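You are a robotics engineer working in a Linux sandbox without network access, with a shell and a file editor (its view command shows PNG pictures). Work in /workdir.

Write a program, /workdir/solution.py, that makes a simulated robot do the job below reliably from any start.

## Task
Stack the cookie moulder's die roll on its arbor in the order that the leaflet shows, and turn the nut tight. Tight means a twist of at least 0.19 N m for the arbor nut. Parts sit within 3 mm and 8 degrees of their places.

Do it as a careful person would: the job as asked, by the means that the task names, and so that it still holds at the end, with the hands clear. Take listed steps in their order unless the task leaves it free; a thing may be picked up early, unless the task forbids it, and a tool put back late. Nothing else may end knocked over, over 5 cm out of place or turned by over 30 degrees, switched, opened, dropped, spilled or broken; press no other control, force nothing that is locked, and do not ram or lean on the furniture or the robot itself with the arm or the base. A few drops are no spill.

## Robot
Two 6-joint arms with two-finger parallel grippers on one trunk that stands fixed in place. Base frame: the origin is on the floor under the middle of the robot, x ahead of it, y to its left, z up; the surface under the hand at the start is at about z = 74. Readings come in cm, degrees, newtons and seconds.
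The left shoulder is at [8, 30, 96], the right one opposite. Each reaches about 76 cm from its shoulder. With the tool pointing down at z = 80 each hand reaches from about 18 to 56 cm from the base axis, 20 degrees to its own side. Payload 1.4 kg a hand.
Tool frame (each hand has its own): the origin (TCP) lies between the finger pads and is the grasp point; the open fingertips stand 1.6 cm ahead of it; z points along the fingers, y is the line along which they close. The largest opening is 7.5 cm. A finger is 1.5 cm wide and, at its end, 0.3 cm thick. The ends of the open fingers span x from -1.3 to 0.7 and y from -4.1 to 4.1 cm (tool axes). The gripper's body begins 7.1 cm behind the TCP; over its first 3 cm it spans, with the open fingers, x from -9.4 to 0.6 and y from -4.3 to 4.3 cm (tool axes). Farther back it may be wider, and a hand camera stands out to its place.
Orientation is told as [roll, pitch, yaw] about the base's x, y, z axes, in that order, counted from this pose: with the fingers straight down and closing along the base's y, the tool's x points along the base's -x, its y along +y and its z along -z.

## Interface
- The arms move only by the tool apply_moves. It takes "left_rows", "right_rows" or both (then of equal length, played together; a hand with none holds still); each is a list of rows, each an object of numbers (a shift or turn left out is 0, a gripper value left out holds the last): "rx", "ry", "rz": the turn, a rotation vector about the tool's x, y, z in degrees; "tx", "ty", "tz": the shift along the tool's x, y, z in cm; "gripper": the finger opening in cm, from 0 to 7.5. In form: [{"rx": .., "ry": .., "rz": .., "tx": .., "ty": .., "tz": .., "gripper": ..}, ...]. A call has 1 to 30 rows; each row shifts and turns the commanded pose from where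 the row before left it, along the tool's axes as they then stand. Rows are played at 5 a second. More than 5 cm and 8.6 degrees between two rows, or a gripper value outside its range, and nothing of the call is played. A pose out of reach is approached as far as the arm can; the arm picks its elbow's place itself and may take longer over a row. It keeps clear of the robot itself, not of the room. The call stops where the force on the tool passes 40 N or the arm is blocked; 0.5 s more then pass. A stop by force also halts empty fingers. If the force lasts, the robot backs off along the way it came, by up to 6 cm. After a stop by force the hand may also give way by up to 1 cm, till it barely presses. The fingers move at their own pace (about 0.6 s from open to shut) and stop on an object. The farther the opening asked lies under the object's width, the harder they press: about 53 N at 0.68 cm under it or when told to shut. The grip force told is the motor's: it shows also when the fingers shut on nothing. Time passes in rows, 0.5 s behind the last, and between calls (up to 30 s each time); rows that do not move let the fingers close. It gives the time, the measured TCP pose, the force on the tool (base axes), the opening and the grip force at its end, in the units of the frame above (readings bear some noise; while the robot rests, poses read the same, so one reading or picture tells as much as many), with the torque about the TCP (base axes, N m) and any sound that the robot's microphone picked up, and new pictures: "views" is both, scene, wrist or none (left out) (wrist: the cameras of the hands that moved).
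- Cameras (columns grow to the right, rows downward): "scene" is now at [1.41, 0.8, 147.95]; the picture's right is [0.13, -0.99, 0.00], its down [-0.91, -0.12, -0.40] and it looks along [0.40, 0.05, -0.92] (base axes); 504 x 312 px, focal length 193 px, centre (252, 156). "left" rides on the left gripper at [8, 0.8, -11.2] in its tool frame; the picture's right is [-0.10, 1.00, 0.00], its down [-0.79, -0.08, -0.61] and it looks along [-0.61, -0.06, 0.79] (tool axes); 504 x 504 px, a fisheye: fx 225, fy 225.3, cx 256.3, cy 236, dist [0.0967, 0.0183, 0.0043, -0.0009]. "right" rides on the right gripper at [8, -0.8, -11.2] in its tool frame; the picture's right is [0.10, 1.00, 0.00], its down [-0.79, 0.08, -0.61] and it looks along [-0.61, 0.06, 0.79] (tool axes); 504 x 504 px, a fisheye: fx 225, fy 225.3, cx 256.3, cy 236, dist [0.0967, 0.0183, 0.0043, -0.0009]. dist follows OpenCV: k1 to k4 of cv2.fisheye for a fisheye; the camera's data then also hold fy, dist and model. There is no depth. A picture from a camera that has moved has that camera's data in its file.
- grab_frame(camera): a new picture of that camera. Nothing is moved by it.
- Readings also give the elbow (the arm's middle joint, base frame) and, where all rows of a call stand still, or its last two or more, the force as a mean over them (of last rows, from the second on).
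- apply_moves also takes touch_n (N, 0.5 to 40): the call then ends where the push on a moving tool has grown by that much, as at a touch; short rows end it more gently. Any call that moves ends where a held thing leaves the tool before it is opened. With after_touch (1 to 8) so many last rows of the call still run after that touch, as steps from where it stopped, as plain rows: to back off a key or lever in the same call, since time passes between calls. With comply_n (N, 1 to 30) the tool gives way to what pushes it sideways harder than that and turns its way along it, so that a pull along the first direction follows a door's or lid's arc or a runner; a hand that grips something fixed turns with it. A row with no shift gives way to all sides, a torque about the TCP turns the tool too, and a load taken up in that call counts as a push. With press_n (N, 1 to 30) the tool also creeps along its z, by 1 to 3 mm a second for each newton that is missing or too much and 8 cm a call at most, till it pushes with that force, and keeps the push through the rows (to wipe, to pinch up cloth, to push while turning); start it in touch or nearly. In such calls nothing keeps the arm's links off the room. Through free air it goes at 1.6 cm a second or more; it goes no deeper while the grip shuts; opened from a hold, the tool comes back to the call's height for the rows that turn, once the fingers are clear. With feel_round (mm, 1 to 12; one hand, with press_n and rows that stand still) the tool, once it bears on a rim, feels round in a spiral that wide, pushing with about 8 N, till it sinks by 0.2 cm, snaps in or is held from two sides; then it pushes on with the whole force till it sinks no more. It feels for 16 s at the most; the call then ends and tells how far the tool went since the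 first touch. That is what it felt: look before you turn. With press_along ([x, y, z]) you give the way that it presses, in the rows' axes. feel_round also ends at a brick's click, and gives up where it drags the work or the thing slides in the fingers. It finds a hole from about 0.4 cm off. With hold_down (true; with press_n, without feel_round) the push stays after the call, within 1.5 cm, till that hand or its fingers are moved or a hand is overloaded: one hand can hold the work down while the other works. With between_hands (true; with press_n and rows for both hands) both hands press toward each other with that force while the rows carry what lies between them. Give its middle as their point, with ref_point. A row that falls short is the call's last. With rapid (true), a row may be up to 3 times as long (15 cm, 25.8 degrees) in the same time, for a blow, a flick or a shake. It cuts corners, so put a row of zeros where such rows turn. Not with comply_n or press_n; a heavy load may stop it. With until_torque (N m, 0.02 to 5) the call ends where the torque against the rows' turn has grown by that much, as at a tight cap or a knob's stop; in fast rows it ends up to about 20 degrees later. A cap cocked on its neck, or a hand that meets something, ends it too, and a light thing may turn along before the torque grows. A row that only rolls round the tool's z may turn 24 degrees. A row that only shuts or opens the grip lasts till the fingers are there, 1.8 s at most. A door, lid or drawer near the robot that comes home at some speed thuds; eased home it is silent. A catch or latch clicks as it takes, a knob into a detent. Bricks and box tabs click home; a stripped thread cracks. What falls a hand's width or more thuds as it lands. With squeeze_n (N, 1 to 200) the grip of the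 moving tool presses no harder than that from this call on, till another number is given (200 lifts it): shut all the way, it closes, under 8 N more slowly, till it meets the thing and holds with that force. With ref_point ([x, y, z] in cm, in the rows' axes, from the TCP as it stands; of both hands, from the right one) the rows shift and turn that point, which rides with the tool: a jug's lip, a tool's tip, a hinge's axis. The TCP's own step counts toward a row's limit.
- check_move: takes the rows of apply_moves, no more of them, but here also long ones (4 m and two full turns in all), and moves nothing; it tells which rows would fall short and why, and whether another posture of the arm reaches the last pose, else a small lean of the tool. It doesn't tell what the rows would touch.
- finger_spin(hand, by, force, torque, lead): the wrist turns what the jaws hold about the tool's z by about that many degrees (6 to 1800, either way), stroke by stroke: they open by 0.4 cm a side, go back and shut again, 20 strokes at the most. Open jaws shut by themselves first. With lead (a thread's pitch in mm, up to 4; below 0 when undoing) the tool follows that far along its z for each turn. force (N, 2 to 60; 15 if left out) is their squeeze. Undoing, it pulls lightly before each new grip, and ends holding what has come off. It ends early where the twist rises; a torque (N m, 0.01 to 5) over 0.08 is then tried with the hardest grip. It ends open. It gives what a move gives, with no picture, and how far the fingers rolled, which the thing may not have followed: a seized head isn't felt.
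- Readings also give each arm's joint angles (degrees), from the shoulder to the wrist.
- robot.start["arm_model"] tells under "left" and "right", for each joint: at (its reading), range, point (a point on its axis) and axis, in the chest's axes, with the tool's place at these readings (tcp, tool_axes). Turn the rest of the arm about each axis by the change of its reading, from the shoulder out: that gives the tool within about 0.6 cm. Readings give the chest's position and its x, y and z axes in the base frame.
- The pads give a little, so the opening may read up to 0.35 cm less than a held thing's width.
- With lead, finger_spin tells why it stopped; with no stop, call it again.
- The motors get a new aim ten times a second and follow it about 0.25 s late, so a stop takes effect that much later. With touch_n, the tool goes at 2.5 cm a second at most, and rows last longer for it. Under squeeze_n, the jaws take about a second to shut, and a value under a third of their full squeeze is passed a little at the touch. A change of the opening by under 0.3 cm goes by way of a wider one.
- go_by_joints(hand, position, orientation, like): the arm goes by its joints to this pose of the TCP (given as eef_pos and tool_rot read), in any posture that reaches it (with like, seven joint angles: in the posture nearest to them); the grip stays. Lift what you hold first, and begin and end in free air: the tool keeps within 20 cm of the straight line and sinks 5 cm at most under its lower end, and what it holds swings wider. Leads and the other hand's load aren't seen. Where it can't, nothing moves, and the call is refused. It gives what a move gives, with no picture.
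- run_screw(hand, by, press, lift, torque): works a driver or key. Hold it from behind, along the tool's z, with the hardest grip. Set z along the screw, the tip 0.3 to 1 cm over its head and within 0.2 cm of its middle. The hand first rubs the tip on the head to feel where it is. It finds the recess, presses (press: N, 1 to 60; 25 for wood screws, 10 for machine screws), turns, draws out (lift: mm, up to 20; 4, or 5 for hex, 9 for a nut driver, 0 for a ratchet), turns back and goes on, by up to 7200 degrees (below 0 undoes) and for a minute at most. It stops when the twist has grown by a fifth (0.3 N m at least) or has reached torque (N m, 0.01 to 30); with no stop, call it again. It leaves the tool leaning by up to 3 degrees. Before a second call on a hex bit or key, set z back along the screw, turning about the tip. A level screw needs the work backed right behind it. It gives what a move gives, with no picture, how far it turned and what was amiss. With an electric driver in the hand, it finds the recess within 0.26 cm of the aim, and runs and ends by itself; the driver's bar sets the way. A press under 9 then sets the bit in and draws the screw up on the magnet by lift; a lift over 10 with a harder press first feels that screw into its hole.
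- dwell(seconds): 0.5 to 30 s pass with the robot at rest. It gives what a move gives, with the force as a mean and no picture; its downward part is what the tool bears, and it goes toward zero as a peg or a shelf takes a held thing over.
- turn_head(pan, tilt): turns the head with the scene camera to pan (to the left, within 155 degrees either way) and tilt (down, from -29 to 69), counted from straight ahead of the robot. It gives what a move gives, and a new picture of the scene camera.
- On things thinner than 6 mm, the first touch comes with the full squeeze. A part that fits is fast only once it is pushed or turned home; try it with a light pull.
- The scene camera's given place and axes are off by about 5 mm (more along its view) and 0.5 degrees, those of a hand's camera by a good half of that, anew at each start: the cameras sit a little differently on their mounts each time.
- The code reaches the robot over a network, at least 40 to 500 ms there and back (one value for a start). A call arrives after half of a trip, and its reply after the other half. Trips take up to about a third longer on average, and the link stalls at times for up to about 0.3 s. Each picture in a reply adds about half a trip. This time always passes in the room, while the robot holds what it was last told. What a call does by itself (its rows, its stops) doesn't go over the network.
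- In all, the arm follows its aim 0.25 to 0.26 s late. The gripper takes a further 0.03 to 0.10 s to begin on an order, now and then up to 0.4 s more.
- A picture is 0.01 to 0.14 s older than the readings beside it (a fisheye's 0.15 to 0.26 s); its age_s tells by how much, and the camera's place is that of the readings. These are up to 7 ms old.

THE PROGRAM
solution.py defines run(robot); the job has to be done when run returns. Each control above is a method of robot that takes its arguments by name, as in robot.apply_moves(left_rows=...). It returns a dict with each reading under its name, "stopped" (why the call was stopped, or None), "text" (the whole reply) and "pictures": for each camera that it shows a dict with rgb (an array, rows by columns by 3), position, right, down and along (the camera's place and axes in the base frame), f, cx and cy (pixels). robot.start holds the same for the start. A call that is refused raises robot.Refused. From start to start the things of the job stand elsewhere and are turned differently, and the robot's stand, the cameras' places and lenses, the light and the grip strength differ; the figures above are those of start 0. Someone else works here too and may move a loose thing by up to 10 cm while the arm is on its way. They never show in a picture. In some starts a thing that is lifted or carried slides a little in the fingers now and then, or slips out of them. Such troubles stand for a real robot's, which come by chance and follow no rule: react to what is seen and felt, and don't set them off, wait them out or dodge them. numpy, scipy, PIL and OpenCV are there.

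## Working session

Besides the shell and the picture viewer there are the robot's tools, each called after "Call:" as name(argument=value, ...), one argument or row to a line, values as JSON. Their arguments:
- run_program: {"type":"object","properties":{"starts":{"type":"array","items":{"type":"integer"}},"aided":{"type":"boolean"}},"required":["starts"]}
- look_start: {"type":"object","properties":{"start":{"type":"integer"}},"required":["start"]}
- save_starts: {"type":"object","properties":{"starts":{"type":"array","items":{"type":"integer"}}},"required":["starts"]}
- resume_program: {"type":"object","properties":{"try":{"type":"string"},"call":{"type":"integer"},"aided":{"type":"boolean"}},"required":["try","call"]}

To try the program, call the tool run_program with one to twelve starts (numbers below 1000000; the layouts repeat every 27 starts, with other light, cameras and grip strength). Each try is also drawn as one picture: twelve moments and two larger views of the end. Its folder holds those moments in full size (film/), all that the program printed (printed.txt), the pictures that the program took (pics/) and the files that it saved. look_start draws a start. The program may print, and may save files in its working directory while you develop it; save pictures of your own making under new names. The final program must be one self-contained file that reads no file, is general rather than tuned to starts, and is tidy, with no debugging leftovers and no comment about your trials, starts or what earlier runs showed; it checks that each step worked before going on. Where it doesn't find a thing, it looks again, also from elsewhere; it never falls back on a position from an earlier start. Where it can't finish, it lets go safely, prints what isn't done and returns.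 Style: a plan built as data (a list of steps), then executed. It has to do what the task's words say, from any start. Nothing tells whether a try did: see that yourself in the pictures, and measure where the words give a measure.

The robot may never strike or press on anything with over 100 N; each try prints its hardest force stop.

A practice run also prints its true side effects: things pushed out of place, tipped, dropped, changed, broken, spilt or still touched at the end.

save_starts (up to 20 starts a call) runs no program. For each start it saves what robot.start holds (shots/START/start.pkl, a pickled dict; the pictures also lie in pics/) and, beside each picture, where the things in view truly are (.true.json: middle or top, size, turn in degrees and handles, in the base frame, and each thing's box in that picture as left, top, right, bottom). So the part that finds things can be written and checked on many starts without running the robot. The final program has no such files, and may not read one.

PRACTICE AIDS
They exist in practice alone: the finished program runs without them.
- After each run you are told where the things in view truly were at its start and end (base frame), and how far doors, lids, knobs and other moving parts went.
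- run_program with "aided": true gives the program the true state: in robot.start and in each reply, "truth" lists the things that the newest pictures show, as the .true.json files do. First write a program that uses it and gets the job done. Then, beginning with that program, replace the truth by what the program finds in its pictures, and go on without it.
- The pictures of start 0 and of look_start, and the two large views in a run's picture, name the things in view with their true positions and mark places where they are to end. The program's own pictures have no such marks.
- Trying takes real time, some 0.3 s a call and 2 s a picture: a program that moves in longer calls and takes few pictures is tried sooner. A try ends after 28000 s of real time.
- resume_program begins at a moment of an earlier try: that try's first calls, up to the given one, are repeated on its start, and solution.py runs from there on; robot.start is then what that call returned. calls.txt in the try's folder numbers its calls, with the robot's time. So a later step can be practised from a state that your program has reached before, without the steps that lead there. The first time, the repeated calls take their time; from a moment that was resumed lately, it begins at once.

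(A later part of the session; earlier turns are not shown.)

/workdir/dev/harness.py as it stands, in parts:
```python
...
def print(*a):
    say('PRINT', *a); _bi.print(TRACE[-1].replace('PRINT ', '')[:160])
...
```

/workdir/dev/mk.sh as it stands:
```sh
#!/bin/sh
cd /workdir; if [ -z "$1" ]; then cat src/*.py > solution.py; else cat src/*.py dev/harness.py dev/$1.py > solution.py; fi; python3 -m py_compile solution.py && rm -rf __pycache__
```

```bash
cd /workdir; P=runs/031_start831/pics; python3 dev/sheet.py $P/014_right.png $P/018_right.png $P/021_right.png $P/038_right.png $P/041_right.png $P/058_right.png $P/060_right.png $P/232_right.png $P/234_right.png -c 3 -o v/a.png --crop 60,40,460,400; python3 dev/sheet.py $P/010_scene.png $P/033_scene.png $P/053_scene.png $P/072_scene.png -c 2 -s 4 --crop 180,70,330,170 -o v/b.png; cat src/10_geometry.py src/30_kinematics.py
```

```text
"""Stack the cookie moulder's die roll on its arbor and turn the nut tight.

Lengths are in cm, angles in degrees, poses are 4 x 4 matrices in the base frame.
"""
import math
from collections import namedtuple
from contextlib import suppress
from itertools import chain, combinations_with_replacement, islice, product

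import cv2
import numpy as np
from scipy.ndimage import maximum_filter
from scipy.optimize import least_squares, linear_sum_assignment
from scipy.sparse.csgraph import dijkstra
from scipy.spatial.transform import Rotation

# ---------------------------------------------------------------- the kit

# `face` is the top face's radius, `under` the height at which the full radius begins, and `bore`
# the hole's radius (to the flats if it is hexed).
Part = namedtuple("Part", "name radius face height under bore hexed")
GEAR = Part("drive gear", 2.87, 2.72, 1.6, 0.0, 0.9, True)
SPACER = Part("spacer", 2.08, 2.01, 1.2, 0.1, 1.0, False)
BLUE = Part("blue die ring", 2.79, 2.74, 3.0, 0.11, 0.88, True)
WHITE = Part("white die ring", 2.79, 2.74, 3.0, 0.11, 0.88, True)
GREEN = Part("green die ring", 2.79, 2.74, 3.0, 0.11, 0.88, True)
COLLAR = Part("end collar", 2.48, 2.41, 1.4, 0.1, 0.82, False)
NUT = Part("arbor nut", 1.68, 1.615, 2.0, 0.75, 0.485, False)

# The leaflet's panels 2 to 10 each add a part. Which die ring goes where is read off the leaflet.
PANELS = {2: GEAR, 3: SPACER, 5: SPACER, 7: SPACER, 9: COLLAR, 10: NUT}
RING_PANELS = (4, 6, 8)

# The arbor, in heights over its foot. The shaft's corners point along the plate's x.
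PLATE_HALF, PLATE_TOP = (3.83, 4.33), 0.62
BOLT_HALF, BOLT_TOP, BOLT_RADIUS = (3.0, 3.5), 1.1, 0.48
BOSS_RADIUS, BOSS_TOP = 1.96, 2.2
SHAFT_RADIUS, SHAFT_TOP = 0.87, 15.85
NECK_RADIUS, NECK_TOP = 0.74, 17.1
STUD_RADIUS, STUD_FOOT, STUD_TOP = 0.39, 17.55, 19.5
PITCH = 0.15
BENCH_Z = 74.0

# The leaflet is a sheet that leans back; its frame lies in the middle of its lower edge, x to the back.
LEAFLET_LEAN, LEAFLET_TOP = 30.0, 26.5

# ---------------------------------------------------------------- poses

X, Y, Z = np.eye(3)
FINGERS_DOWN = np.diag([-1.0, 1.0, -1.0, 1.0])


def shift(offset):
    """The pose (or stack of poses) that only shifts."""
    offset = np.asarray(offset, float)
    pose = np.tile(np.eye(4), offset.shape[:-1] + (1, 1))
    pose[..., :3, 3] = offset
    return pose


def turn(vector):
    """The pose (or stack of poses) that only turns, by a rotation vector."""
    vector = np.asarray(vector, float)
    pose = np.tile(np.eye(4), vector.shape[:-1] + (1, 1))
    matrices = Rotation.from_rotvec(vector.reshape(-1, 3), degrees=True).as_matrix()
    pose[..., :3, :3] = matrices.reshape(vector.shape[:-1] + (3, 3))
    return pose


def turn_about(point, vector):
    return shift(point) @ turn(vector) @ shift(-np.asarray(point, float))


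def turn_of(pose):
    return Rotation.from_matrix(pose[:3, :3]).as_rotvec(degrees=True)


def inverse(pose):
    return np.linalg.inv(pose)


def carry(pose, points):
    """Points of a pose's own frame, told in the outer frame."""
    return np.asarray(points, float) @ np.swapaxes(pose[..., :3, :3], -1, -2) + (
        pose[..., None, :3, 3] if pose.ndim > 2 else pose[:3, 3])


def length(vector):
    return np.linalg.norm(vector, axis=-1)


def unit(vector):
    return vector / np.maximum(length(vector), 1e-9)[..., None]


def heading(vector):
    return math.degrees(math.atan2(vector[1], vector[0]))


def wrap(angle, period=360.0):
    return (angle + period / 2) % period - period / 2


def lean(pose):
    """The angle between a pose's z and the vertical."""
    return math.degrees(math.acos(np.clip(pose[2, 2], -1, 1)))


def span(reach, step):
    count = int(round(reach / step))
    return np.arange(-count, count + 1) * step


def grid(*axes):
    return np.stack(np.meshgrid(*axes, indexing="ij"), -1).reshape(-1, len(axes))


def standing(x, y, yaw=0.0):
    """The pose of a thing that stands on the bench."""
    return shift([x, y, BENCH_Z]) @ turn(yaw * Z)




# ---------------------------------------------------------------- how an arm is built

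SIDES = {"left": 1, "right": -1}
LIMITS = np.array([(-148, 173), (-88, 118), (20, 175), (-88, 88), (2, 178), (-118, 118)], float)
UPPER_ARM, FOREARM, WRIST, HAND = 26.4, np.array([-6, 0, 24.5]), 7.4, np.array([4.4, 0, 16.63])
CAMERA = np.array([8.0, 0, -11.1])
TRUNK_RADIUS = 9.0
BASE_CORNER = (15.0, 85.0)      # x and z of the front edge of the robot's base
DRAG = np.array([0.23, 0.55, 0.55, 0.65, 0.4, 0.4])     # how far friction holds each joint behind its aim
LEVER = np.array([0.85, 0.85, 0.6, 0.4, 0.3, 0.1])      # about how far each joint's degree takes the tool
READY = np.array([0.0, -20, 110, 60, 90, 0])
PARKED = np.array([-35.0, -20, 110, 60, 90, 0])


def shoulder(side):
    return np.array([6.0, 30.0 * SIDES[side], 96.0])


def links(side, angles):
    """The poses of forearm, wrist and tool at these joint angles."""
    sign = SIDES[side]
    swing, raise_, bend, nod, roll, spin = np.moveaxis(np.asarray(angles, float)[..., None], -2, 0)
    upper = shift(shoulder(side)) @ turn(-sign * swing * Z) @ shift(2 * X) @ turn(raise_ * Y)
    fore = upper @ shift(UPPER_ARM * Z) @ turn(bend * Y)
    wrist = fore @ shift(FOREARM) @ turn((nod - 180) * Y) @ shift(-WRIST * Z)
    return fore, wrist, wrist @ turn(sign * (roll - 90) * X) @ FINGERS_DOWN @ turn(-sign * spin * Z) @ shift(HAND)


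def tool_at(side, angles):
    return links(side, angles)[-1]


def angles_for(side, tool):
    """The joint angles for a tool pose (or stack of them); out of reach, the elbow's is under its limit."""
    sign = SIDES[side]
    centre = (tool @ shift(-HAND))[..., :3, 3] - shoulder(side)
    swing = np.degrees(np.arctan2(centre[..., 1], centre[..., 0]))
    level = turn(-swing[..., None] * Z) @ tool
    nod = np.arctan2(-level[..., 0, 2], -level[..., 2, 2])
    roll = np.degrees(np.arcsin(np.clip(level[..., 1, 2], -1, 1)))
    out, up = length(centre[..., :2]) - 2 + WRIST * np.sin(nod), centre[..., 2] + WRIST * np.cos(nod)
    fore = length(FOREARM)
    bend = np.arccos(np.clip((out ** 2 + up ** 2 - UPPER_ARM ** 2 - fore ** 2) / (2 * UPPER_ARM * fore), -1, 1))
    raise_ = np.degrees(np.arctan2(out, up) - np.arctan2(fore * np.sin(bend), UPPER_ARM + fore * np.cos(bend)))
    bend, nod = np.degrees(bend + math.atan2(-FOREARM[0], FOREARM[2])), np.degrees(nod)
    rest = inverse(turn(nod[..., None] * Y) @ turn(roll[..., None] * X) @ FINGERS_DOWN) @ level
    spin = np.degrees(np.arctan2(rest[..., 1, 0], rest[..., 0, 0]))
    return np.stack([-sign * swing, raise_, bend, nod + 180 - raise_ - bend, 90 + sign * roll, -sign * spin], -1)


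def stretch(bend):
    """How far the wrist is from the shoulder at this angle of the elbow."""
    return length(UPPER_ARM * Z + turn(np.asarray(bend, float)[..., None] * Y)[..., :3, :3] @ FOREARM)


def leeway(angles):
    """How far the joints are from their nearest limit; a cm of reach that is left counts as 4 degrees."""
    limits = np.minimum(angles - LIMITS[:, 0], LIMITS[:, 1] - angles).min(-1)
    return np.minimum(limits, 4 * (stretch(LIMITS[2, 0]) - stretch(angles[..., 2])))
```

View /workdir/v/a.png

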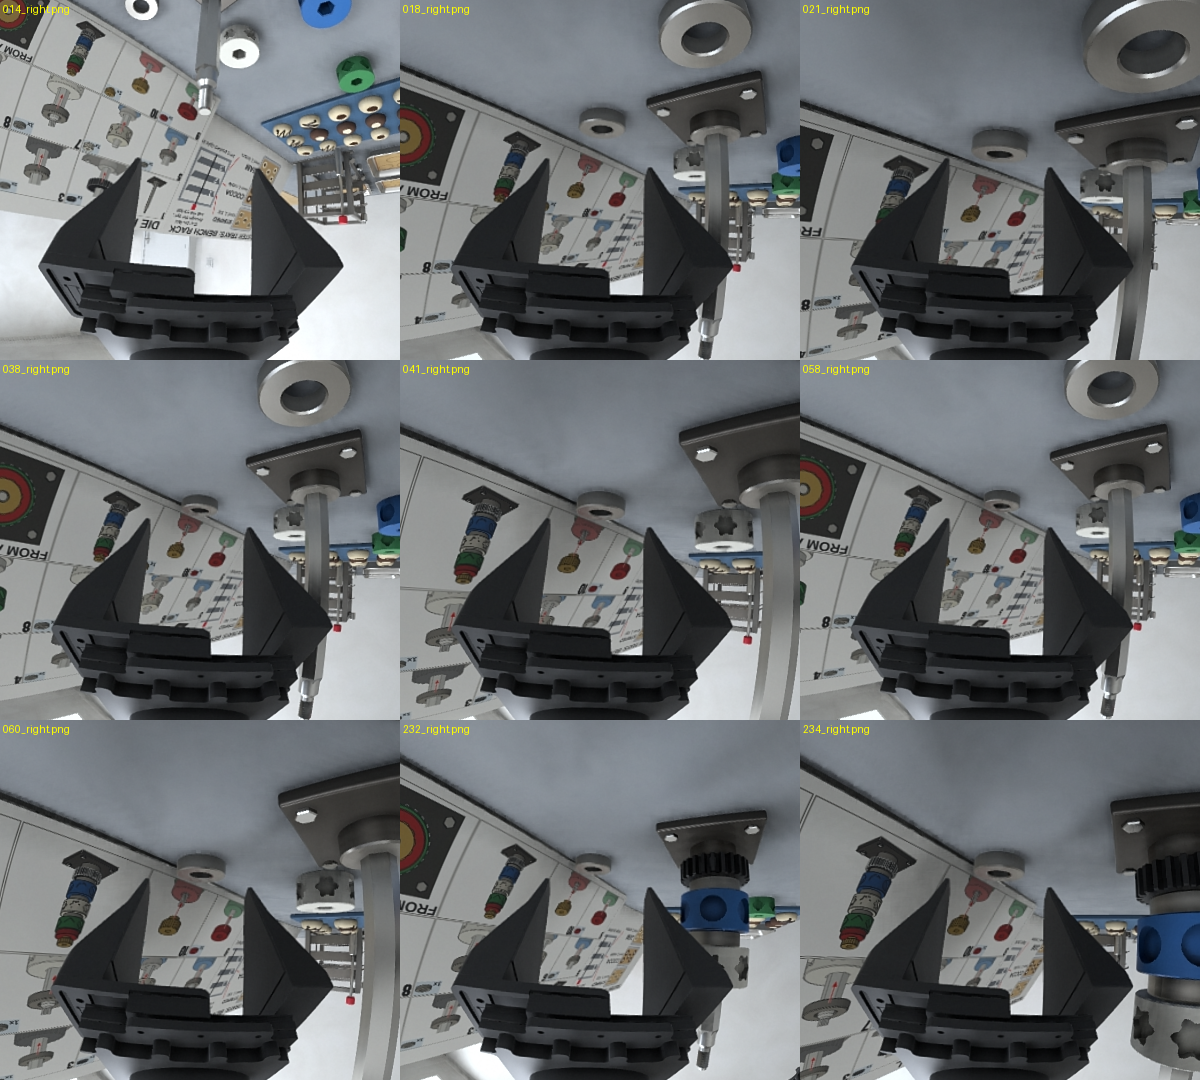

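View /workdir/v/b.png

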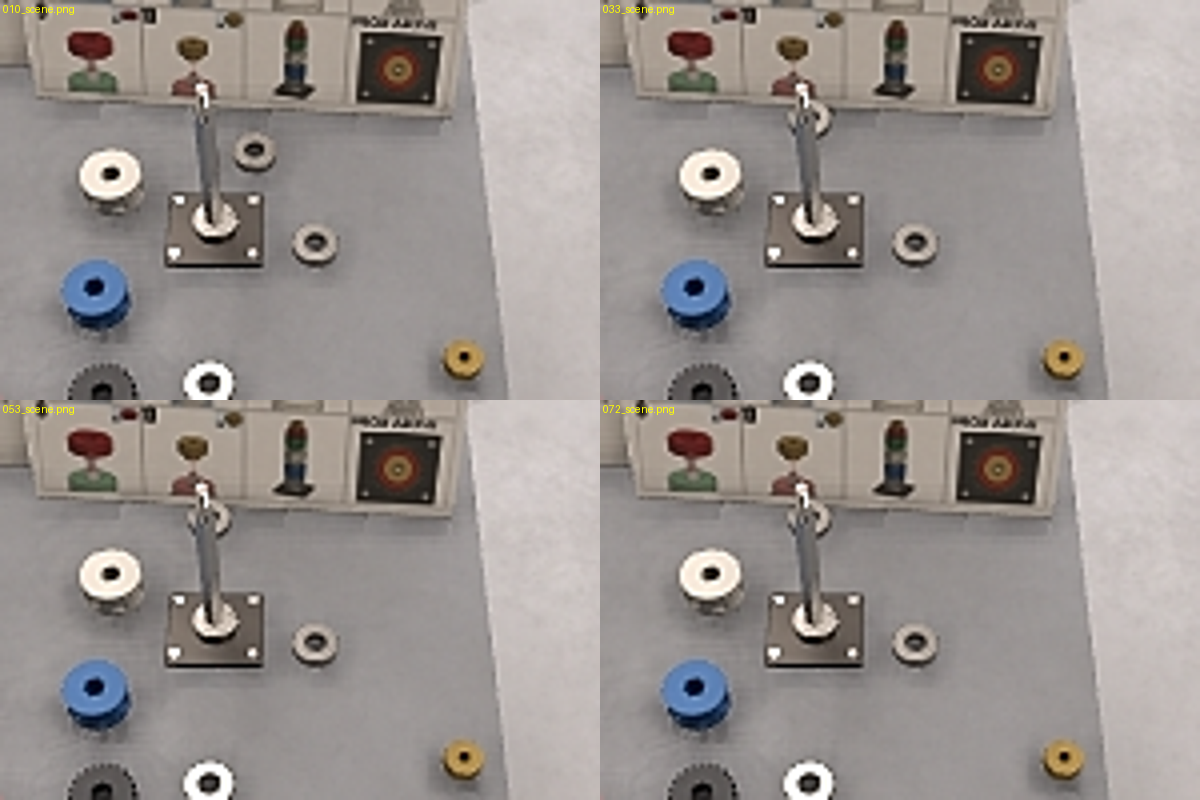

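```bash
cd /workdir; cat src/20_pictures.py; echo ------; cat dev/base.py dev/resume.py dev/lg.py dev/sum.py
```

```text
# ---------------------------------------------------------------- pictures and outlines

# Points on a thing's edges. Seen along `ahead`, the thing lies to the left; `lit` is +1 where it is
# the brighter side, -1 where it is the darker one and 0 where either may be.
Outline = namedtuple("Outline", "points ahead lit weight")
Fit = namedtuple("Fit", "pose found")


def joined(outlines):
    return Outline(*(np.concatenate(field) for field in zip(*outlines)))


def only(outline, keep):
    return Outline(*(field[keep] for field in outline))


def polyline(corners, per_side, lit=0, weight=1.0):
    corners = np.asarray(corners, float)
    sides = np.diff(corners, axis=0)
    along = (np.arange(per_side) + 0.5) / per_side
    points = (corners[:-1, None] + along[:, None] * sides[:, None]).reshape(-1, 3)
    count = len(points)
    return Outline(points, np.repeat(unit(sides), per_side, 0), np.full(count, lit), np.full(count, weight))


def corners_round(radii, angles, z):
    angles = np.radians(angles)
    return np.stack([radii * np.cos(angles), radii * np.sin(angles), np.full(len(angles), z)], -1)


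def circle(radius, z, count, lit=0, weight=1.0, centre=(0, 0, 0)):
    corners = corners_round(radius / math.cos(math.pi / count), np.linspace(0, 360, count + 1), z)
    return polyline(corners + centre, 1, lit, weight)


def flanks(radius, low, high, eye, count, weight=1.0):
    """The two sides of an upright cylinder, as the eye sees them."""
    out = math.degrees(math.acos(min(radius / max(length(eye[:2]), 1e-6), 1.0)))
    sides = []
    for angle, heights in ((heading(eye) + out, (low, high)), (heading(eye) - out, (high, low))):
        sides.append(polyline([corners_round(radius, [angle], z)[0] for z in heights], count, 0, weight))
    return joined(sides)


def facing(outline, eye):
    """The stretch of a level outline that lies on the eye's side."""
    return only(outline, np.sum(np.cross(outline.ahead, Z) * (eye - outline.points), -1) > 0)


def unhidden(outline, eye, cylinders):
    """What the upright cylinders (radius, low, high) on the z axis leave to be seen."""
    sight = eye - outline.points
    keep = np.ones(len(sight), bool)
    for radius, low, high in cylinders:
        enter, leave = ((z - outline.points[:, 2]) / sight[:, 2] for z in (low, high))
        nearest = -np.sum(outline.points[:, :2] * sight[:, :2], -1) / np.sum(sight[:, :2] ** 2, -1)
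        nearest = np.clip(nearest, np.maximum(enter, 0), np.maximum(leave, 0))
        distance = length((outline.points + nearest[:, None] * sight)[:, :2])
        keep &= (leave < 0.005) | (distance > radius + 0.12)
    return only(outline, keep)


def part_outline(part, eye, turned=True, wall=1.0):
    """A part's edges, those of its wall weighted by `wall`; with `turned` false, only what is alike at any turn."""
    dark = 0 if part is SPACER else -1
    if part.hexed and turned:
        corners = corners_round(part.bore / math.cos(math.pi / 6), np.arange(30, 391, 60), part.height)
        bore = polyline(corners, 4, dark)
    else:
        bore = circle(part.bore * (1.05 if part.hexed else 1), part.height, 20, dark)
    if part is GEAR and turned:
        angles = (np.arange(25)[:, None] * 15 + [-4.2, -2.2, 2.2, 4.2]).ravel()[:97]
        teeth = polyline(corners_round(np.resize([2.58, 2.83, 2.83, 2.58], 97), angles, part.height), 1, 0, 0.6)
        return joined([bore, teeth, flanks(part.radius, 0, part.height, eye, 4, wall)])
    return joined([bore, circle(part.face, part.height, 48),
                   facing(circle(part.radius, part.under, 28, 0, 0.4 * wall), eye),
                   flanks(part.radius, part.under, part.height, eye, 3, 0.5 * wall)])


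def stack_cylinders(stack):
    """The arbor and the parts on it as (radius, low, high)."""
    cylinders = [(BOSS_RADIUS, PLATE_TOP, BOSS_TOP), (SHAFT_RADIUS, BOSS_TOP, STUD_FOOT),
                 (STUD_RADIUS, STUD_FOOT, STUD_TOP)]
    for count, part in enumerate(stack):
        cylinders.append((part.radius, seat(stack[:count]), seat(stack[:count + 1])))
    return cylinders


def seat(stack):
    """The height over the arbor's foot at which the next part comes to sit."""
    return BOSS_TOP + sum(part.height for part in stack)


def foot_outline(eye, stack):
    corners = np.array([(1, 1), (-1, 1), (-1, -1), (1, -1), (1, 1)])
    pieces = [polyline(np.c_[corners * PLATE_HALF, np.full(5, PLATE_TOP)], 10, 0, 0.4)]
    pieces += [circle(BOLT_RADIUS, BOLT_TOP, 10, 1, 1.0, (x, y, 0)) for x, y in corners[:4] * BOLT_HALF]
    if not stack:
        pieces.append(circle(BOSS_RADIUS, BOSS_TOP - 0.15, 20, 1, 0.6))
    return unhidden(joined(pieces), eye, stack_cylinders(stack))


def top_outline(eye, stack):
    """What is still bare of stud, neck and shaft, and the rims of the uppermost smooth, wide parts."""
    hiders = stack_cylinders(stack)
    rims = [unhidden(circle(part.radius, seat(stack[:count + 1]), 40, 0, 0.6), eye, hiders)
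            for count, part in enumerate(stack) if part not in (GEAR, SPACER, NUT)]
    if NUT in stack:
        return joined(rims[-2:])
    bare = joined([circle(STUD_RADIUS - 0.02, STUD_TOP, 14, 0, 1.2),
                   flanks(STUD_RADIUS + 0.02, STUD_FOOT, STUD_TOP, eye, 6),
                   facing(circle(STUD_RADIUS + 0.1, STUD_FOOT, 16), eye),
                   facing(circle(NECK_RADIUS, NECK_TOP, 20), eye),
                   flanks(NECK_RADIUS, SHAFT_TOP, NECK_TOP, eye, 3),
                   facing(circle(SHAFT_RADIUS, SHAFT_TOP, 16, 0, 0.6), eye),
                   flanks(SHAFT_RADIUS, SHAFT_TOP - 6, SHAFT_TOP, eye, 8, 0.7)])
    return joined([only(bare, bare.points[:, 2] > seat(stack) + 0.3)] + rims[-1:])


def finger_outline(opening):
    """The two fingers' edges in the tool frame, as the hand's camera sees them."""
    edge = np.array([(0.6, 1.65, -3.3), (0.6, 0.75, -1), (0.6, 0.5, 0), (0.6, 0.35, 1.2), (0.6, 0.15, 1.45),
                     (-0.1, 0, 1.5), (-0.8, 0, 1), (-1.55, 0, 0), (-3.1, 0, -2)]) + opening / 2 * Y
    return joined([polyline(edge, 4, -1), polyline((edge * [1, -1, 1])[::-1], 4, -1)])


class Picture:
    """A camera's picture and the means to lay outlines over it."""

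    def __init__(self, shot, pose=None):
        if pose is None:
            pose = shift(shot["position"])
            axes = np.array([shot["right"], shot["down"], shot["along"]]).T
            pose[:3, :3] = Rotation.from_matrix(axes).as_matrix()
        self.pose = pose
        self.focal = np.array([shot["f"], shot.get("fy", shot["f"])])
        self.centre = np.array([shot["cx"], shot["cy"]], float)
        self.bend = shot["dist"] if shot.get("model") == "fisheye" else None
        self.rgb = cv2.GaussianBlur(np.asarray(shot["rgb"], np.float32), (0, 0), 0.5)
        self.clear = np.zeros(self.rgb.shape[:2], np.uint8)
        self.clear[2:-2, 2:-2] = 1
        if self.bend is not None:
            rows, columns = np.indices(self.clear.shape)
            self.clear[np.hypot(columns - self.centre[0], rows - self.centre[1]) > 1.2 * self.focal[0]] = 0
        self.slopes = {}

    def eye(self, pose):
        """Where the camera is in a thing's own frame."""
        return (inverse(pose) @ self.pose)[:3, 3]

    def pixels(self, points):
        seen = (np.asarray(points, float) - self.pose[:3, 3]) @ self.pose[:3, :3]
        if self.bend is None:
            return seen[..., :2] / np.maximum(seen[..., 2:], 1e-3) * self.focal + self.centre
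        off_axis = np.maximum(np.hypot(seen[..., 0], seen[..., 1]), 1e-9)
        angle = np.arctan2(off_axis, seen[..., 2])
        bent = angle * np.polyval([*self.bend[::-1], 1.0], angle ** 2)
        return seen[..., :2] * (bent / off_axis)[..., None] * self.focal + self.centre

    def hide(self, points):
        """Leave out what lies behind the hull of these points."""
        hull = cv2.convexHull(np.round(self.pixels(points)).astype(np.int32))
        cv2.fillConvexPoly(self.clear, hull, 0)
        cv2.polylines(self.clear, [hull], True, 0, 3)

    def cells(self, pixels):
        """Row and column of the nearest pixel."""
        return (np.clip(pixels[..., 1] + 0.5, 0, self.clear.shape[0] - 1).astype(int),
                np.clip(pixels[..., 0] + 0.5, 0, self.clear.shape[1] - 1).astype(int))

    def sees(self, points):
        return self.clear[self.cells(self.pixels(points))] > 0

    def sample(self, pixels):
        table = np.atleast_2d(pixels[..., 0]).astype(np.float32), np.atleast_2d(pixels[..., 1]).astype(np.float32)
        found = cv2.remap(self.rgb, *table, cv2.INTER_LINEAR, borderMode=cv2.BORDER_REPLICATE)
        return found.reshape(pixels.shape[:-1] + (3,))

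    def colours(self, points):
        return self.sample(self.pixels(points))

    def trace(self, outline, poses):
        """An outline's pixels, and the direction into the thing at each."""
        pixels = self.pixels(carry(poses, outline.points))
        ahead = unit(self.pixels(carry(poses, outline.points + 0.01 * outline.ahead)) - pixels)
        return pixels, ahead[..., ::-1] * [1, -1]

    def scores(self, outline, poses, blur):
        """For each pose, how well the outline runs along edges of the picture (at most 1)."""
        if blur not in self.slopes:
            smooth = np.log(cv2.GaussianBlur(self.rgb, (0, 0), blur) + 25)
            scale = (blur + 0.7) / 8 * self.clear[..., None]
            self.slopes[blur] = [cv2.Sobel(smooth, -1, *order) * scale for order in ((1, 0), (0, 1))]
        results = []
        for first in range(0, len(poses), 2000):
            pixels, inward = self.trace(outline, poses[first:first + 2000])
            right, down = (slope[self.cells(pixels)] for slope in self.slopes[blur])
            across = right * inward[..., :1] + down * inward[..., 1:]
            along = right * inward[..., 1:] - down * inward[..., :1]
            rise = np.where(outline.lit == 0, length(across), outline.lit * across.sum(-1) / math.sqrt(3))
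            results.append((np.tanh(rise / 0.2) - 0.7 * np.tanh(length(along) / 0.2)) @ outline.weight)
        return np.concatenate(results) / outline.weight.sum()

    def best(self, outline, poses, blur):
        return poses[np.argmax(self.scores(outline, poses, blur))]

    def contenders(self, outline, poses, blur, unlikely):
        """The few best poses that lie apart in the picture, each with its merit."""
        merits = self.scores(outline, poses, blur) - unlikely
        marks = self.pixels(carry(poses, outline.points.mean(0, keepdims=True)))[:, 0]
        for _ in range(4):
            best = np.argmax(merits)
            yield merits[best] - unlikely[best], poses[best]
            merits[length(marks - marks[best]) < 3.5] = -np.inf

    def edges(self, pixels, inward, lit, reach):
        """How far inward of each pixel the nearest good edge lies, and its contrast."""
        steps = span(reach + 1.5, 0.25)
        profile = self.sample(pixels[:, None] + steps[:, None] * inward[:, None])
        change, steps = profile[:, 6:] - profile[:, :-6], steps[3:-3]
        rise = np.where(lit[:, None] == 0, length(change), lit[:, None] * change.sum(-1) / math.sqrt(3))
        crest = (rise >= maximum_filter(rise, (1, 5))) & (np.abs(steps) <= reach) & (rise > 0)
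        merit = crest * np.sqrt(np.abs(rise)) * np.exp(-0.5 * (steps / reach) ** 2)
        rows, peak = np.arange(len(rise)), np.argmax(merit, 1)
        height = np.where(crest[rows, peak], rise[rows, peak], 0)
        mass = np.maximum(rise - 0.6 * height[:, None], 0) * (np.abs(steps - steps[peak, None]) <= 1)
        offset = mass @ steps / np.maximum(mass.sum(1), 1e-6)
        return offset, height / (profile[rows, peak + 3].mean(-1) + 25)

    def fit(self, outline_at, start, doubt, expected=None, reaches=(3, 2.5, 2, 1.5, 1.5, 1.2)):
        """Lay an outline onto the picture's edges.

        `doubt` tells how far the pose may turn about, and shift along, the axes of `expected`.
        """
        pose, expected = start, start if expected is None else expected
        nudges = np.array([turn(0.01 * axis) for axis in (X, Y, Z)] + [shift(0.01 * axis) for axis in (X, Y, Z)])
        stiffness = np.diag(1 / np.square(doubt, dtype=float))
        found = 0.0
        for reach in reaches:
            whole = outline_at(self.eye(pose))
            outline = only(whole, self.sees(carry(pose, whole.points)))
            if len(outline.points) < 0.35 * len(whole.points):
                return Fit(pose, 0.0)
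            pixels, inward = self.trace(outline, pose)
            offset, contrast = self.edges(pixels, inward, outline.lit, reach)
            moves = self.pixels(carry(pose @ nudges, outline.points)) - pixels
            slope = np.sum(moves * inward, -1).T / 0.01
            trust = outline.weight * np.clip(contrast / 0.15, 0, 1) ** 2 / 0.5 ** 2
            away = inverse(expected) @ pose
            away, step = np.r_[turn_of(away), away[:3, 3]], np.zeros(6)
            for _ in range(5):
                weight = trust / (1 + ((offset - slope @ step) / (0.3 * reach)) ** 2)
                step = np.linalg.solve(slope.T * weight @ slope + stiffness,
                                       slope.T * weight @ offset - stiffness @ away)
            pose = pose @ shift(step[3:]) @ turn(step[:3])
            found = np.average((np.abs(offset - slope @ step) < 0.8) & (contrast > 0.05), weights=outline.weight)
        return Fit(pose, found)


def fit_foot(picture, expected, stack, rough, doubt):
    """The arbor's pose by its foot alone."""
    eye, foot = picture.pose[:3, 3], expected[:3, 3]
    sight = unit(foot - eye)
    across = unit(np.cross(sight, Z))
    axes = np.array([across, np.cross(sight, across), sight])
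    swing, roll, stretch = (11, 9, 0.08) if rough else (3.5, 2.5, 0.03)
    turns = turn_about(eye, grid(span(swing, 0.5), span(swing, 0.5), span(roll, 3 if rough else 2.5)) @ axes)
    poses = np.concatenate([turns @ shift(k * (foot - eye)) @ expected for k in span(stretch, stretch)])
    start = picture.best(foot_outline(picture.eye(expected), stack), poses, 1.6)
    return picture.fit(lambda at: foot_outline(at, stack), start, doubt, expected).pose


def fit_arbor(picture, expected, stack, rough):
    """The arbor's pose in a hand camera's picture; `rough` widens the search for a first look."""
    doubt, slant = ((4, 4, 6, 2, 2, 2), 6) if rough else ((0.8, 0.8, 2, 1, 1, 1), 2)
    leans = grid(span(1.5 * slant, 0.2), span(1.5 * slant, 0.2), [0])
    if rough or picture.sees(carry(expected, foot_outline(picture.eye(expected), stack).points)).mean() > 0.5:
        pieces, poses = (top_outline, foot_outline), fit_foot(picture, expected, stack, rough, doubt) @ turn(leans)
    else:
        pieces, poses = (top_outline,), expected @ shift(0.5 * leans)
    fits = []
    for merit, start in picture.contenders(top_outline(picture.eye(expected), stack), poses, 0.9,
                                           0.1 * (length(leans) / slant) ** 2):
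        pose = picture.fit(lambda eye: joined([piece(eye, stack) for piece in pieces]), start, doubt, expected,
                           (2, 1.5, 1.2, 1.2)).pose
        found = [picture.fit(lambda eye: piece(eye, stack), pose, np.full(6, 1e-3), reaches=(1.2,)).found
                 for piece in pieces]
        fits.append((merit + found[0], Fit(pose, min(found))))
    return max(fits, key=lambda fit: fit[0])[1]


def fit_part(picture, part, expected, offsets, unlikely, doubt, wall=1.0):
    """A part's pose in a hand camera's picture, sought at these offsets from the expected one."""
    def plain(eye):
        return part_outline(part, eye, False, wall)

    fits = [(merit, picture.fit(plain, start, doubt, expected, (2.5, 2, 1.5, 1.2, 1.2)))
            for merit, start in picture.contenders(plain(picture.eye(expected)), expected @ offsets, 1.2, unlikely)]
    fit = max(fits, key=lambda fit: fit[0] + fit[1].found)[1]
    if not part.hexed:
        return fit
    spins = turn(span(30, 1)[:, None] * Z)
    shifts = shift(grid(span(0.1, 0.05), span(0.1, 0.05), [0]))
    spin, nudge = divmod(np.argmax(picture.scores(part_outline(part, picture.eye(fit.pose)),
                                                  (fit.pose @ shifts @ spins[:, None]).reshape(-1, 4, 4), 0.7)),
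                         len(shifts))
    return picture.fit(lambda eye: part_outline(part, eye, True, wall), fit.pose @ shifts[nudge] @ spins[spin],
                       (*doubt[:2], 10, *doubt[3:]), expected @ spins[spin], (1.5, 1.5, 1.2, 1.2))


def fit_held(picture, part, tool, grip):
    """The pose of a part in the fingers, where it may have slid down or tipped.

    Poses that show the face edge-on are held back, since any one edge would match all of its outline.
    """
    across = grip[1, :3]
    moves = grid(span(0.9, 0.3), span(0.1, 0.1), np.arange(0.6, -min(part.height, 2.2), -0.1), span(9, 3))
    slides = shift(moves[:, :3] @ [np.cross(across, Z), across, Z])
    tips = turn_about(part.height / 2 * Z, moves[:, 3:] * across)
    eyes = (inverse(tool @ grip @ slides @ tips) @ picture.pose)[:, :3, 3]
    unlikely = length(moves * [0.2, 0, 0.12, 0.03]) ** 2 + 0.3 * np.maximum(1.5 - eyes[:, 2] + part.height, 0)
    return fit_part(picture, part, tool @ grip, slides @ tips, unlikely, (1.5, 1.5, 3, 0.5, 0.5, 1))


def fit_loose(picture, part, expected, reach):
    """The pose of a part on the bench, sought within `reach` of the expected one."""
    moves = grid(span(reach, 0.15), span(reach, 0.15), span(0.6, 0.3 if reach < 1 else 0.6))
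    unlikely = 0.05 * (length(moves) / reach) ** 2
    return fit_part(picture, part, expected, shift(moves), unlikely, (0.7, 0.7, 1, 2, 2, 1), wall=2.5)


def fit_stacked(picture, arbor, stack):
    """How high on the arbor the last part of the stack is."""
    part, low = stack[-1], seat(stack[:-1])

    def outline_at(eye):
        rim = part_outline(part, eye)
        return unhidden(only(rim, length(rim.points[:, :2]) > part.bore + 0.5), eye, [(part.bore, 0, part.height + 4)])

    heights = np.arange(low - 0.8, STUD_TOP + 0.3, 0.1)
    poses = arbor @ shift(heights[:, None] * Z)
    scores = np.concatenate([picture.scores(outline_at(picture.eye(batch[0])), batch, 0.8)
                             for batch in np.array_split(poses, 6)])
    return picture.fit(outline_at, poses[np.argmax(scores)], (0.3, 0.3, 2, 0.04, 0.04, 0.5), reaches=(2, 1.5, 1.2))


def fit_fingers(picture, tool, opening):
    """Where the tool truly is before its own camera."""
    outline = finger_outline(opening)
    start = picture.best(outline, tool @ shift(grid(span(0.7, 0.1), span(0.7, 0.1), span(0.6, 0.2))), 1.2)
    return picture.fit(lambda eye: outline, start, (0.3, 0.3, 0.3, 0.3, 0.3, 0.3), tool)


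def hide_part(picture, part, pose):
    picture.hide(carry(pose, np.concatenate([circle(part.radius, z, 16).points for z in (0, part.height)])))


def hide_hand(picture, tool, opening):
    finger = np.array([(0.6, 0.4, 1.5), (-0.8, 0, 1.1), (-0.1, 0, 1.55), (-6, 0, -6), (0.6, 2.6, -5.5), (0.6, 0, -7)])
    for side in (1, -1):
        picture.hide(carry(tool, (finger + opening / 2 * Y) * [1, side, 1]))
    picture.hide(carry(tool, grid([-9, 0.6], [-5, 0, 5], [-6.6, -16])))


------
import math, time, pickle
import numpy as np
import cv2
from scipy.spatial.transform import Rotation as Rot
R0 = np.diag([-1., 1., -1.])
def rpy2R(rpy): return Rot.from_euler('xyz', rpy, degrees=True).as_matrix() @ R0
def R2rpy(R): return Rot.from_matrix(R @ R0).as_euler('xyz', degrees=True)
LOG=[]
class Bot:
    def __init__(s, robot):
        s.r = robot; s.last = robot.start
        s.cmd = {h: s.pose(h) for h in ('left', 'right')}
    def pose(s, h):
        return np.array(s.last[h+'_eef_pos'], float), rpy2R(s.last[h+'_tool_rot'])
    def note(s, tag, rep):
        if 'left_eef_pos' in rep: s.last = rep
        LOG.append((tag, rep, {h:(p.copy(),R.copy()) for h,(p,R) in s.cmd.items()}))
        return rep
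    def rows(s, h, p, R, step=3.0, turn=7.0):
        p0, Ra = s.cmd[h]
        rv = Rot.from_matrix(Ra.T @ R).as_rotvec(degrees=True)
        d = np.asarray(p, float) - p0
        n = max(1, math.ceil(np.linalg.norm(d)/step), math.ceil(np.linalg.norm(rv)/turn))
        dR = Rot.from_rotvec(rv/n, degrees=True).as_matrix()
        out = []; Rk = Ra
        for i in range(n):
            t = Rk.T @ d / n
            out.append(dict(tx=float(t[0]), ty=float(t[1]), tz=float(t[2]), rx=float(rv[0]/n), ry=float(rv[1]/n), rz=float(rv[2]/n)))
            Rk = Rk @ dR
        return out
    def go(s, h, p, R, step=3.0, turn=7.0, grip=None, tag='go', **kw):
        rows = s.rows(h, p, R, step, turn)
        if grip is not None: rows[0]['gripper'] = grip
        while rows:
            rep = s.r.apply_moves(**{h+'_rows': rows[:30]}, **kw); rows = rows[30:]
        s.cmd[h] = (np.asarray(p, float), R)
        s.note(tag, rep)
        q, Q = s.pose(h)
        print(tag, h, 'cmd', np.round(p,2), np.round(R2rpy(R),1), 'err', np.round(q-p,2), np.round(Rot.from_matrix(Q@R.T).as_rotvec(degrees=True),1), 'F', rep[h+'_contact_force'], 'J', rep[h+'_joint angles'], 't', rep['t'], rep['stopped'])
        return rep
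    def grab(s, cam, tag='pic'):
        rep = s.r.grab_frame(camera=cam)
        return s.note(tag, rep)
def save(name='log.pkl'):
    pickle.dump(LOG, open(name, 'wb'))
# usage: resume.py RUNDIR STEP [script] : builds solution.py with the job's state at the first try of that step; prints the call number
import sys,pickle,base64,glob
L=pickle.load(open(f'/workdir/runs/{sys.argv[1]}/log.pkl','rb'))
st=[e for e in L if e[0]=='state' and e[2]==int(sys.argv[2])][0]
src=''.join(open(f).read() for f in sorted(glob.glob('/workdir/src/*.py')))+open('/workdir/dev/harness.py').read()
src+=f"import base64\nSTATE = _pk.loads(base64.b64decode({base64.b64encode(pickle.dumps(st[3]))!r}))\nJob.__init__ = restore\nPLAN = PLAN[{st[2]}:]\n"
if len(sys.argv)>3: src+=open(f'/workdir/dev/{sys.argv[3]}.py').read()
open('/workdir/solution.py','w').write(src); compile(src,'s','exec'); print('resume at call',st[1])
exec(open('dev/show.py').read().split("if __name"+"__")[0])
def load2(name):
    L=pickle.load(open(f'runs/{name}/log.pkl','rb')); return L,{e[1]:e for e in L if e[0]=='call'}
def arbor_entries(L):
    seen=set(); return [e for e in L if e[0]=='arbor' and not (e[1] in seen or seen.add(e[1]))]
import sys,glob,re,pickle,numpy as np
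for d in sorted(glob.glob('runs/%03d_*'%int(sys.argv[1]))):
    T=open(d+'/trace.txt').read().splitlines()
    def vals(pat): return [(float(m.group(1)),l.split()[0]) for l in T for m in [re.search(pat,l)] if m]
    low=lambda v,n=3:' '.join('%.2f%s'%x for x in sorted(v)[:n])
    F=[(np.linalg.norm([float(x) for x in m.group(1).split()]),l.split()[0]) for l in T for m in [re.search(r' F \[([^\]]*)\]',l)] if m]
    print(d[9:],'| arbor',low(vals(r'fit arbor (?:True|False) ([\d.]+)')),'| part',low(vals(r'fit (?!arbor [TF])[a-z ]+ ([\d.]+) d')),'| seat',low(vals(r'SEAT [a-z ]+ ([\d.]+)'),2),
      'dh',max((abs(v),n) for v,n in vals(r'SEAT .* dh ([-\d.]+)') if abs(v)<.6),'| twist',[v for v,_ in vals(r'TWIST ([-\d.]+)')],'| F %.0f%s'%max(F),'| downs',sum('SET DOWN' in l for l in T),'heard',[l.split()[0] for l in T if 'heard' in l])
```

```bash
cd /workdir; : > dev/none.py; sh dev/mk.sh none; wc -l solution.py; python3 -c "print(831%27, 858%27)"; cat dev/show.py | head -60
```

```text
1634 solution.py
21 21
# usage: show.py RUN n1 n2 ... [-h half] [-s scale] [-c cols]: pictures of these calls with the fits laid over
exec(open('dev/tv.py').read())
import argparse
def load(run):
    run=str(run)
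    d=glob.glob('runs/%03d_start%s'%(int(run.split(':')[0]),(run.split(':')+['*'])[1]))[0]; L=pickle.load(open(d+'/log.pkl','rb')); calls={e[1]:e for e in L if e[0]=='call'}
    return L,calls
def shot_of(calls,n):
    k=max(m for m in calls if m<=n and calls[m][4].get('pictures'))
    s=dict(next(iter(calls[k][4]['pictures'].values()))); s['rgb']=cv2.imdecode(s['rgb'],1); return s
def pic_of(calls,e):
    p=Picture(shot_of(calls,e[1]),e[2]); p.clear=np.unpackbits(e[3])[:p.clear.size].reshape(p.clear.shape).copy(); return p
if __name__=='__main__':
    ap=argparse.ArgumentParser(); ap.add_argument('run'); ap.add_argument('n',nargs='*'); ap.add_argument('-H',type=int,default=110); ap.add_argument('-s',type=int,default=3); ap.add_argument('-c',type=int,default=2); ap.add_argument('-r',action='store_true'); a=ap.parse_args()
    tiles=[]; cache={}
    for tag in a.n:
        run=a.run+':'+tag.split(':')[0] if ':' in tag else a.run; n=int(tag.split(':')[-1])
        if run not in cache: cache[run]=load(run)
        L,calls=cache[run]
        es=[e for e in L if e[0] in('part','arbor') and e[1]==n]; items=[]
        if not es:
            p=Picture(shot_of(calls,n)); tiles.append(label(draw(p,[],carry(p.pose,[0,0,10]),a.H,a.s),tag)); continue
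        for e in es:
            p=pic_of(calls,e); T=e[6][0]; eye=p.eye(T)
            if e[0]=='part': items.append((part_outline(PARTS[e[4]],eye),T)); c=T[:3,3]
            else: st=[PARTS[k] for k in e[4]]; items+=[(foot_outline(eye,st),T),(top_outline(eye,st),T)]; c=carry(T,[0,0,14])
        tiles.append(label(draw(p,[] if a.r else items,c,a.H,a.s),tag))
    tile(tiles,min(a.c,len(tiles)))
```

Call:
run_program(
  starts=[831,858],
  aided=true,
)

```text
start 831: the program ran to its end; ended at 736 s after 342 calls; force stops 0; side effects: none; picture: runs/032_start831/film.png
truly, at the start (base frame, cm): drive gear middle [34.6, 14.8, 74.8], turned -84.0 degrees; spacer middle [50.2, -3.3, 74.6], turned -11.0 degrees; blue die ring middle [44.2, 16.2, 75.5], turned -103.0 degrees; spacer middle [60.9, 2.5, 74.6], turned 46.0 degrees; white die ring middle [56.5, 15.9, 75.5], turned -163.0 degrees; spacer middle [35.8, 5.9, 74.6], turned -178.0 degrees; green die ring middle [44.5, 31.2, 75.5], turned -79.0 degrees; end collar middle [32.8, 25.6, 74.7], turned 37.0 degrees; arbor nut middle [38.1, -15.9, 75.0], turned -19.0 degrees; striped cookie middle [37.1, 41.1, 75.9], turned 115.0 degrees; jam cookie middle [43.7, 41.1, 75.8], turned -78.0 degrees; jam cookie middle [49.8, 41.1, 75.8], turned -39.0 degrees; cocoa cookie middle [36.9, 48.1, 75.8], turned -147.0 degrees; cocoa cookie middle [43.6, 48.2, 75.8], turned -169.0 degrees; striped cookie middle [56.4, 41.2, 75.9], turned 71.0 degrees; cocoa cookie middle [50.2, 48.3, 75.8], turned 31.0 degrees
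truly, at the end (base frame, cm): drive gear middle [52.0, 6.0, 77.0], turned -89.0 degrees; spacer middle [52.0, 6.0, 86.8], turned -50.0 degrees; blue die ring middle [52.0, 6.0, 80.5], turned -90.0 degrees; white die ring middle [52.0, 6.0, 84.7], turned -149.0 degrees; spacer middle [52.0, 6.0, 82.6], turned -168.0 degrees; green die ring middle [52.0, 6.0, 88.9], turned -88.0 degrees; end collar middle [52.0, 6.0, 91.1], turned 59.0 degrees; arbor nut middle [52.0, 6.0, 92.9], turned 12.0 degrees; striped cookie middle [37.1, 41.1, 75.9], turned 115.0 degrees; cocoa cookie middle [36.9, 48.1, 75.8], turned -147.0 degrees; cocoa cookie middle [36.9, 55.1, 75.8], turned 87.0 degrees; jam cookie middle [43.7, 41.1, 75.8], turned -78.0 degrees; cocoa cookie middle [43.6, 48.2, 75.8], turned -169.0 degrees; jam cookie middle [43.5, 55.2, 75.8], turned 31.0 degrees; jam cookie middle [49.8, 41.1, 75.8], turned -39.0 degrees; cocoa cookie middle [50.2, 48.3, 75.8], turned 31.0 degrees
#20 47s free the parts that the stack would wall in: the right arm was stopped: stopped in row 6 (right hand): the held thing left the tool; the commanded pose 
#342 736s The die roll is stacked and its nut is tight.

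start 858: the program ran to its end; ended at 644 s after 319 calls; force stops 0; side effects: none; picture: runs/032_start858/film.png
truly, at the start (base frame, cm): drive gear middle [34.6, 14.8, 74.8], turned -84.0 degrees; spacer middle [50.2, -3.3, 74.6], turned -11.0 degrees; blue die ring middle [44.2, 16.2, 75.5], turned -103.0 degrees; spacer middle [60.9, 2.5, 74.6], turned 46.0 degrees; white die ring middle [56.5, 15.9, 75.5], turned -163.0 degrees; spacer middle [35.8, 5.9, 74.6], turned -178.0 degrees; green die ring middle [44.5, 31.2, 75.5], turned -79.0 degrees; end collar middle [32.8, 25.6, 74.7], turned 37.0 degrees; arbor nut middle [38.1, -15.9, 75.0], turned -19.0 degrees; striped cookie middle [37.1, 41.1, 75.9], turned 115.0 degrees; jam cookie middle [43.7, 41.1, 75.8], turned -78.0 degrees; jam cookie middle [49.8, 41.1, 75.8], turned -39.0 degrees; cocoa cookie middle [36.9, 48.1, 75.8], turned -147.0 degrees; cocoa cookie middle [43.6, 48.2, 75.8], turned -169.0 degrees; striped cookie middle [56.4, 41.2, 75.9], turned 71.0 degrees; cocoa cookie middle [50.2, 48.3, 75.8], turned 31.0 degrees
truly, at the end (base frame, cm): drive gear middle [52.0, 6.0, 77.0], turned -92.0 degrees; spacer middle [52.0, 5.9, 86.8], turned -55.0 degrees; blue die ring middle [52.0, 6.0, 80.5], turned -89.0 degrees; white die ring middle [52.0, 6.0, 84.7], turned -93.0 degrees; spacer middle [52.0, 6.0, 82.6], turned -162.0 degrees; green die ring middle [52.0, 6.0, 88.9], turned -91.0 degrees; end collar middle [52.0, 6.0, 91.1], turned 67.0 degrees; arbor nut middle [52.0, 6.0, 92.9], turned 7.0 degrees; striped cookie middle [37.1, 41.1, 75.9], turned 115.0 degrees; cocoa cookie middle [36.9, 48.1, 75.8], turned -147.0 degrees; cocoa cookie middle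 [36.9, 55.1, 75.8], turned 87.0 degrees; jam cookie middle [43.7, 41.1, 75.8], turned -78.0 degrees; cocoa cookie middle [43.6, 48.2, 75.8], turned -169.0 degrees; jam cookie middle [43.5, 55.2, 75.8], turned 31.0 degrees; jam cookie middle [49.8, 41.1, 75.8], turned -39.0 degrees; cocoa cookie middle [50.2, 48.3, 75.8], turned 31.0 degrees
#319 644s The die roll is stacked and its nut is tight.
```

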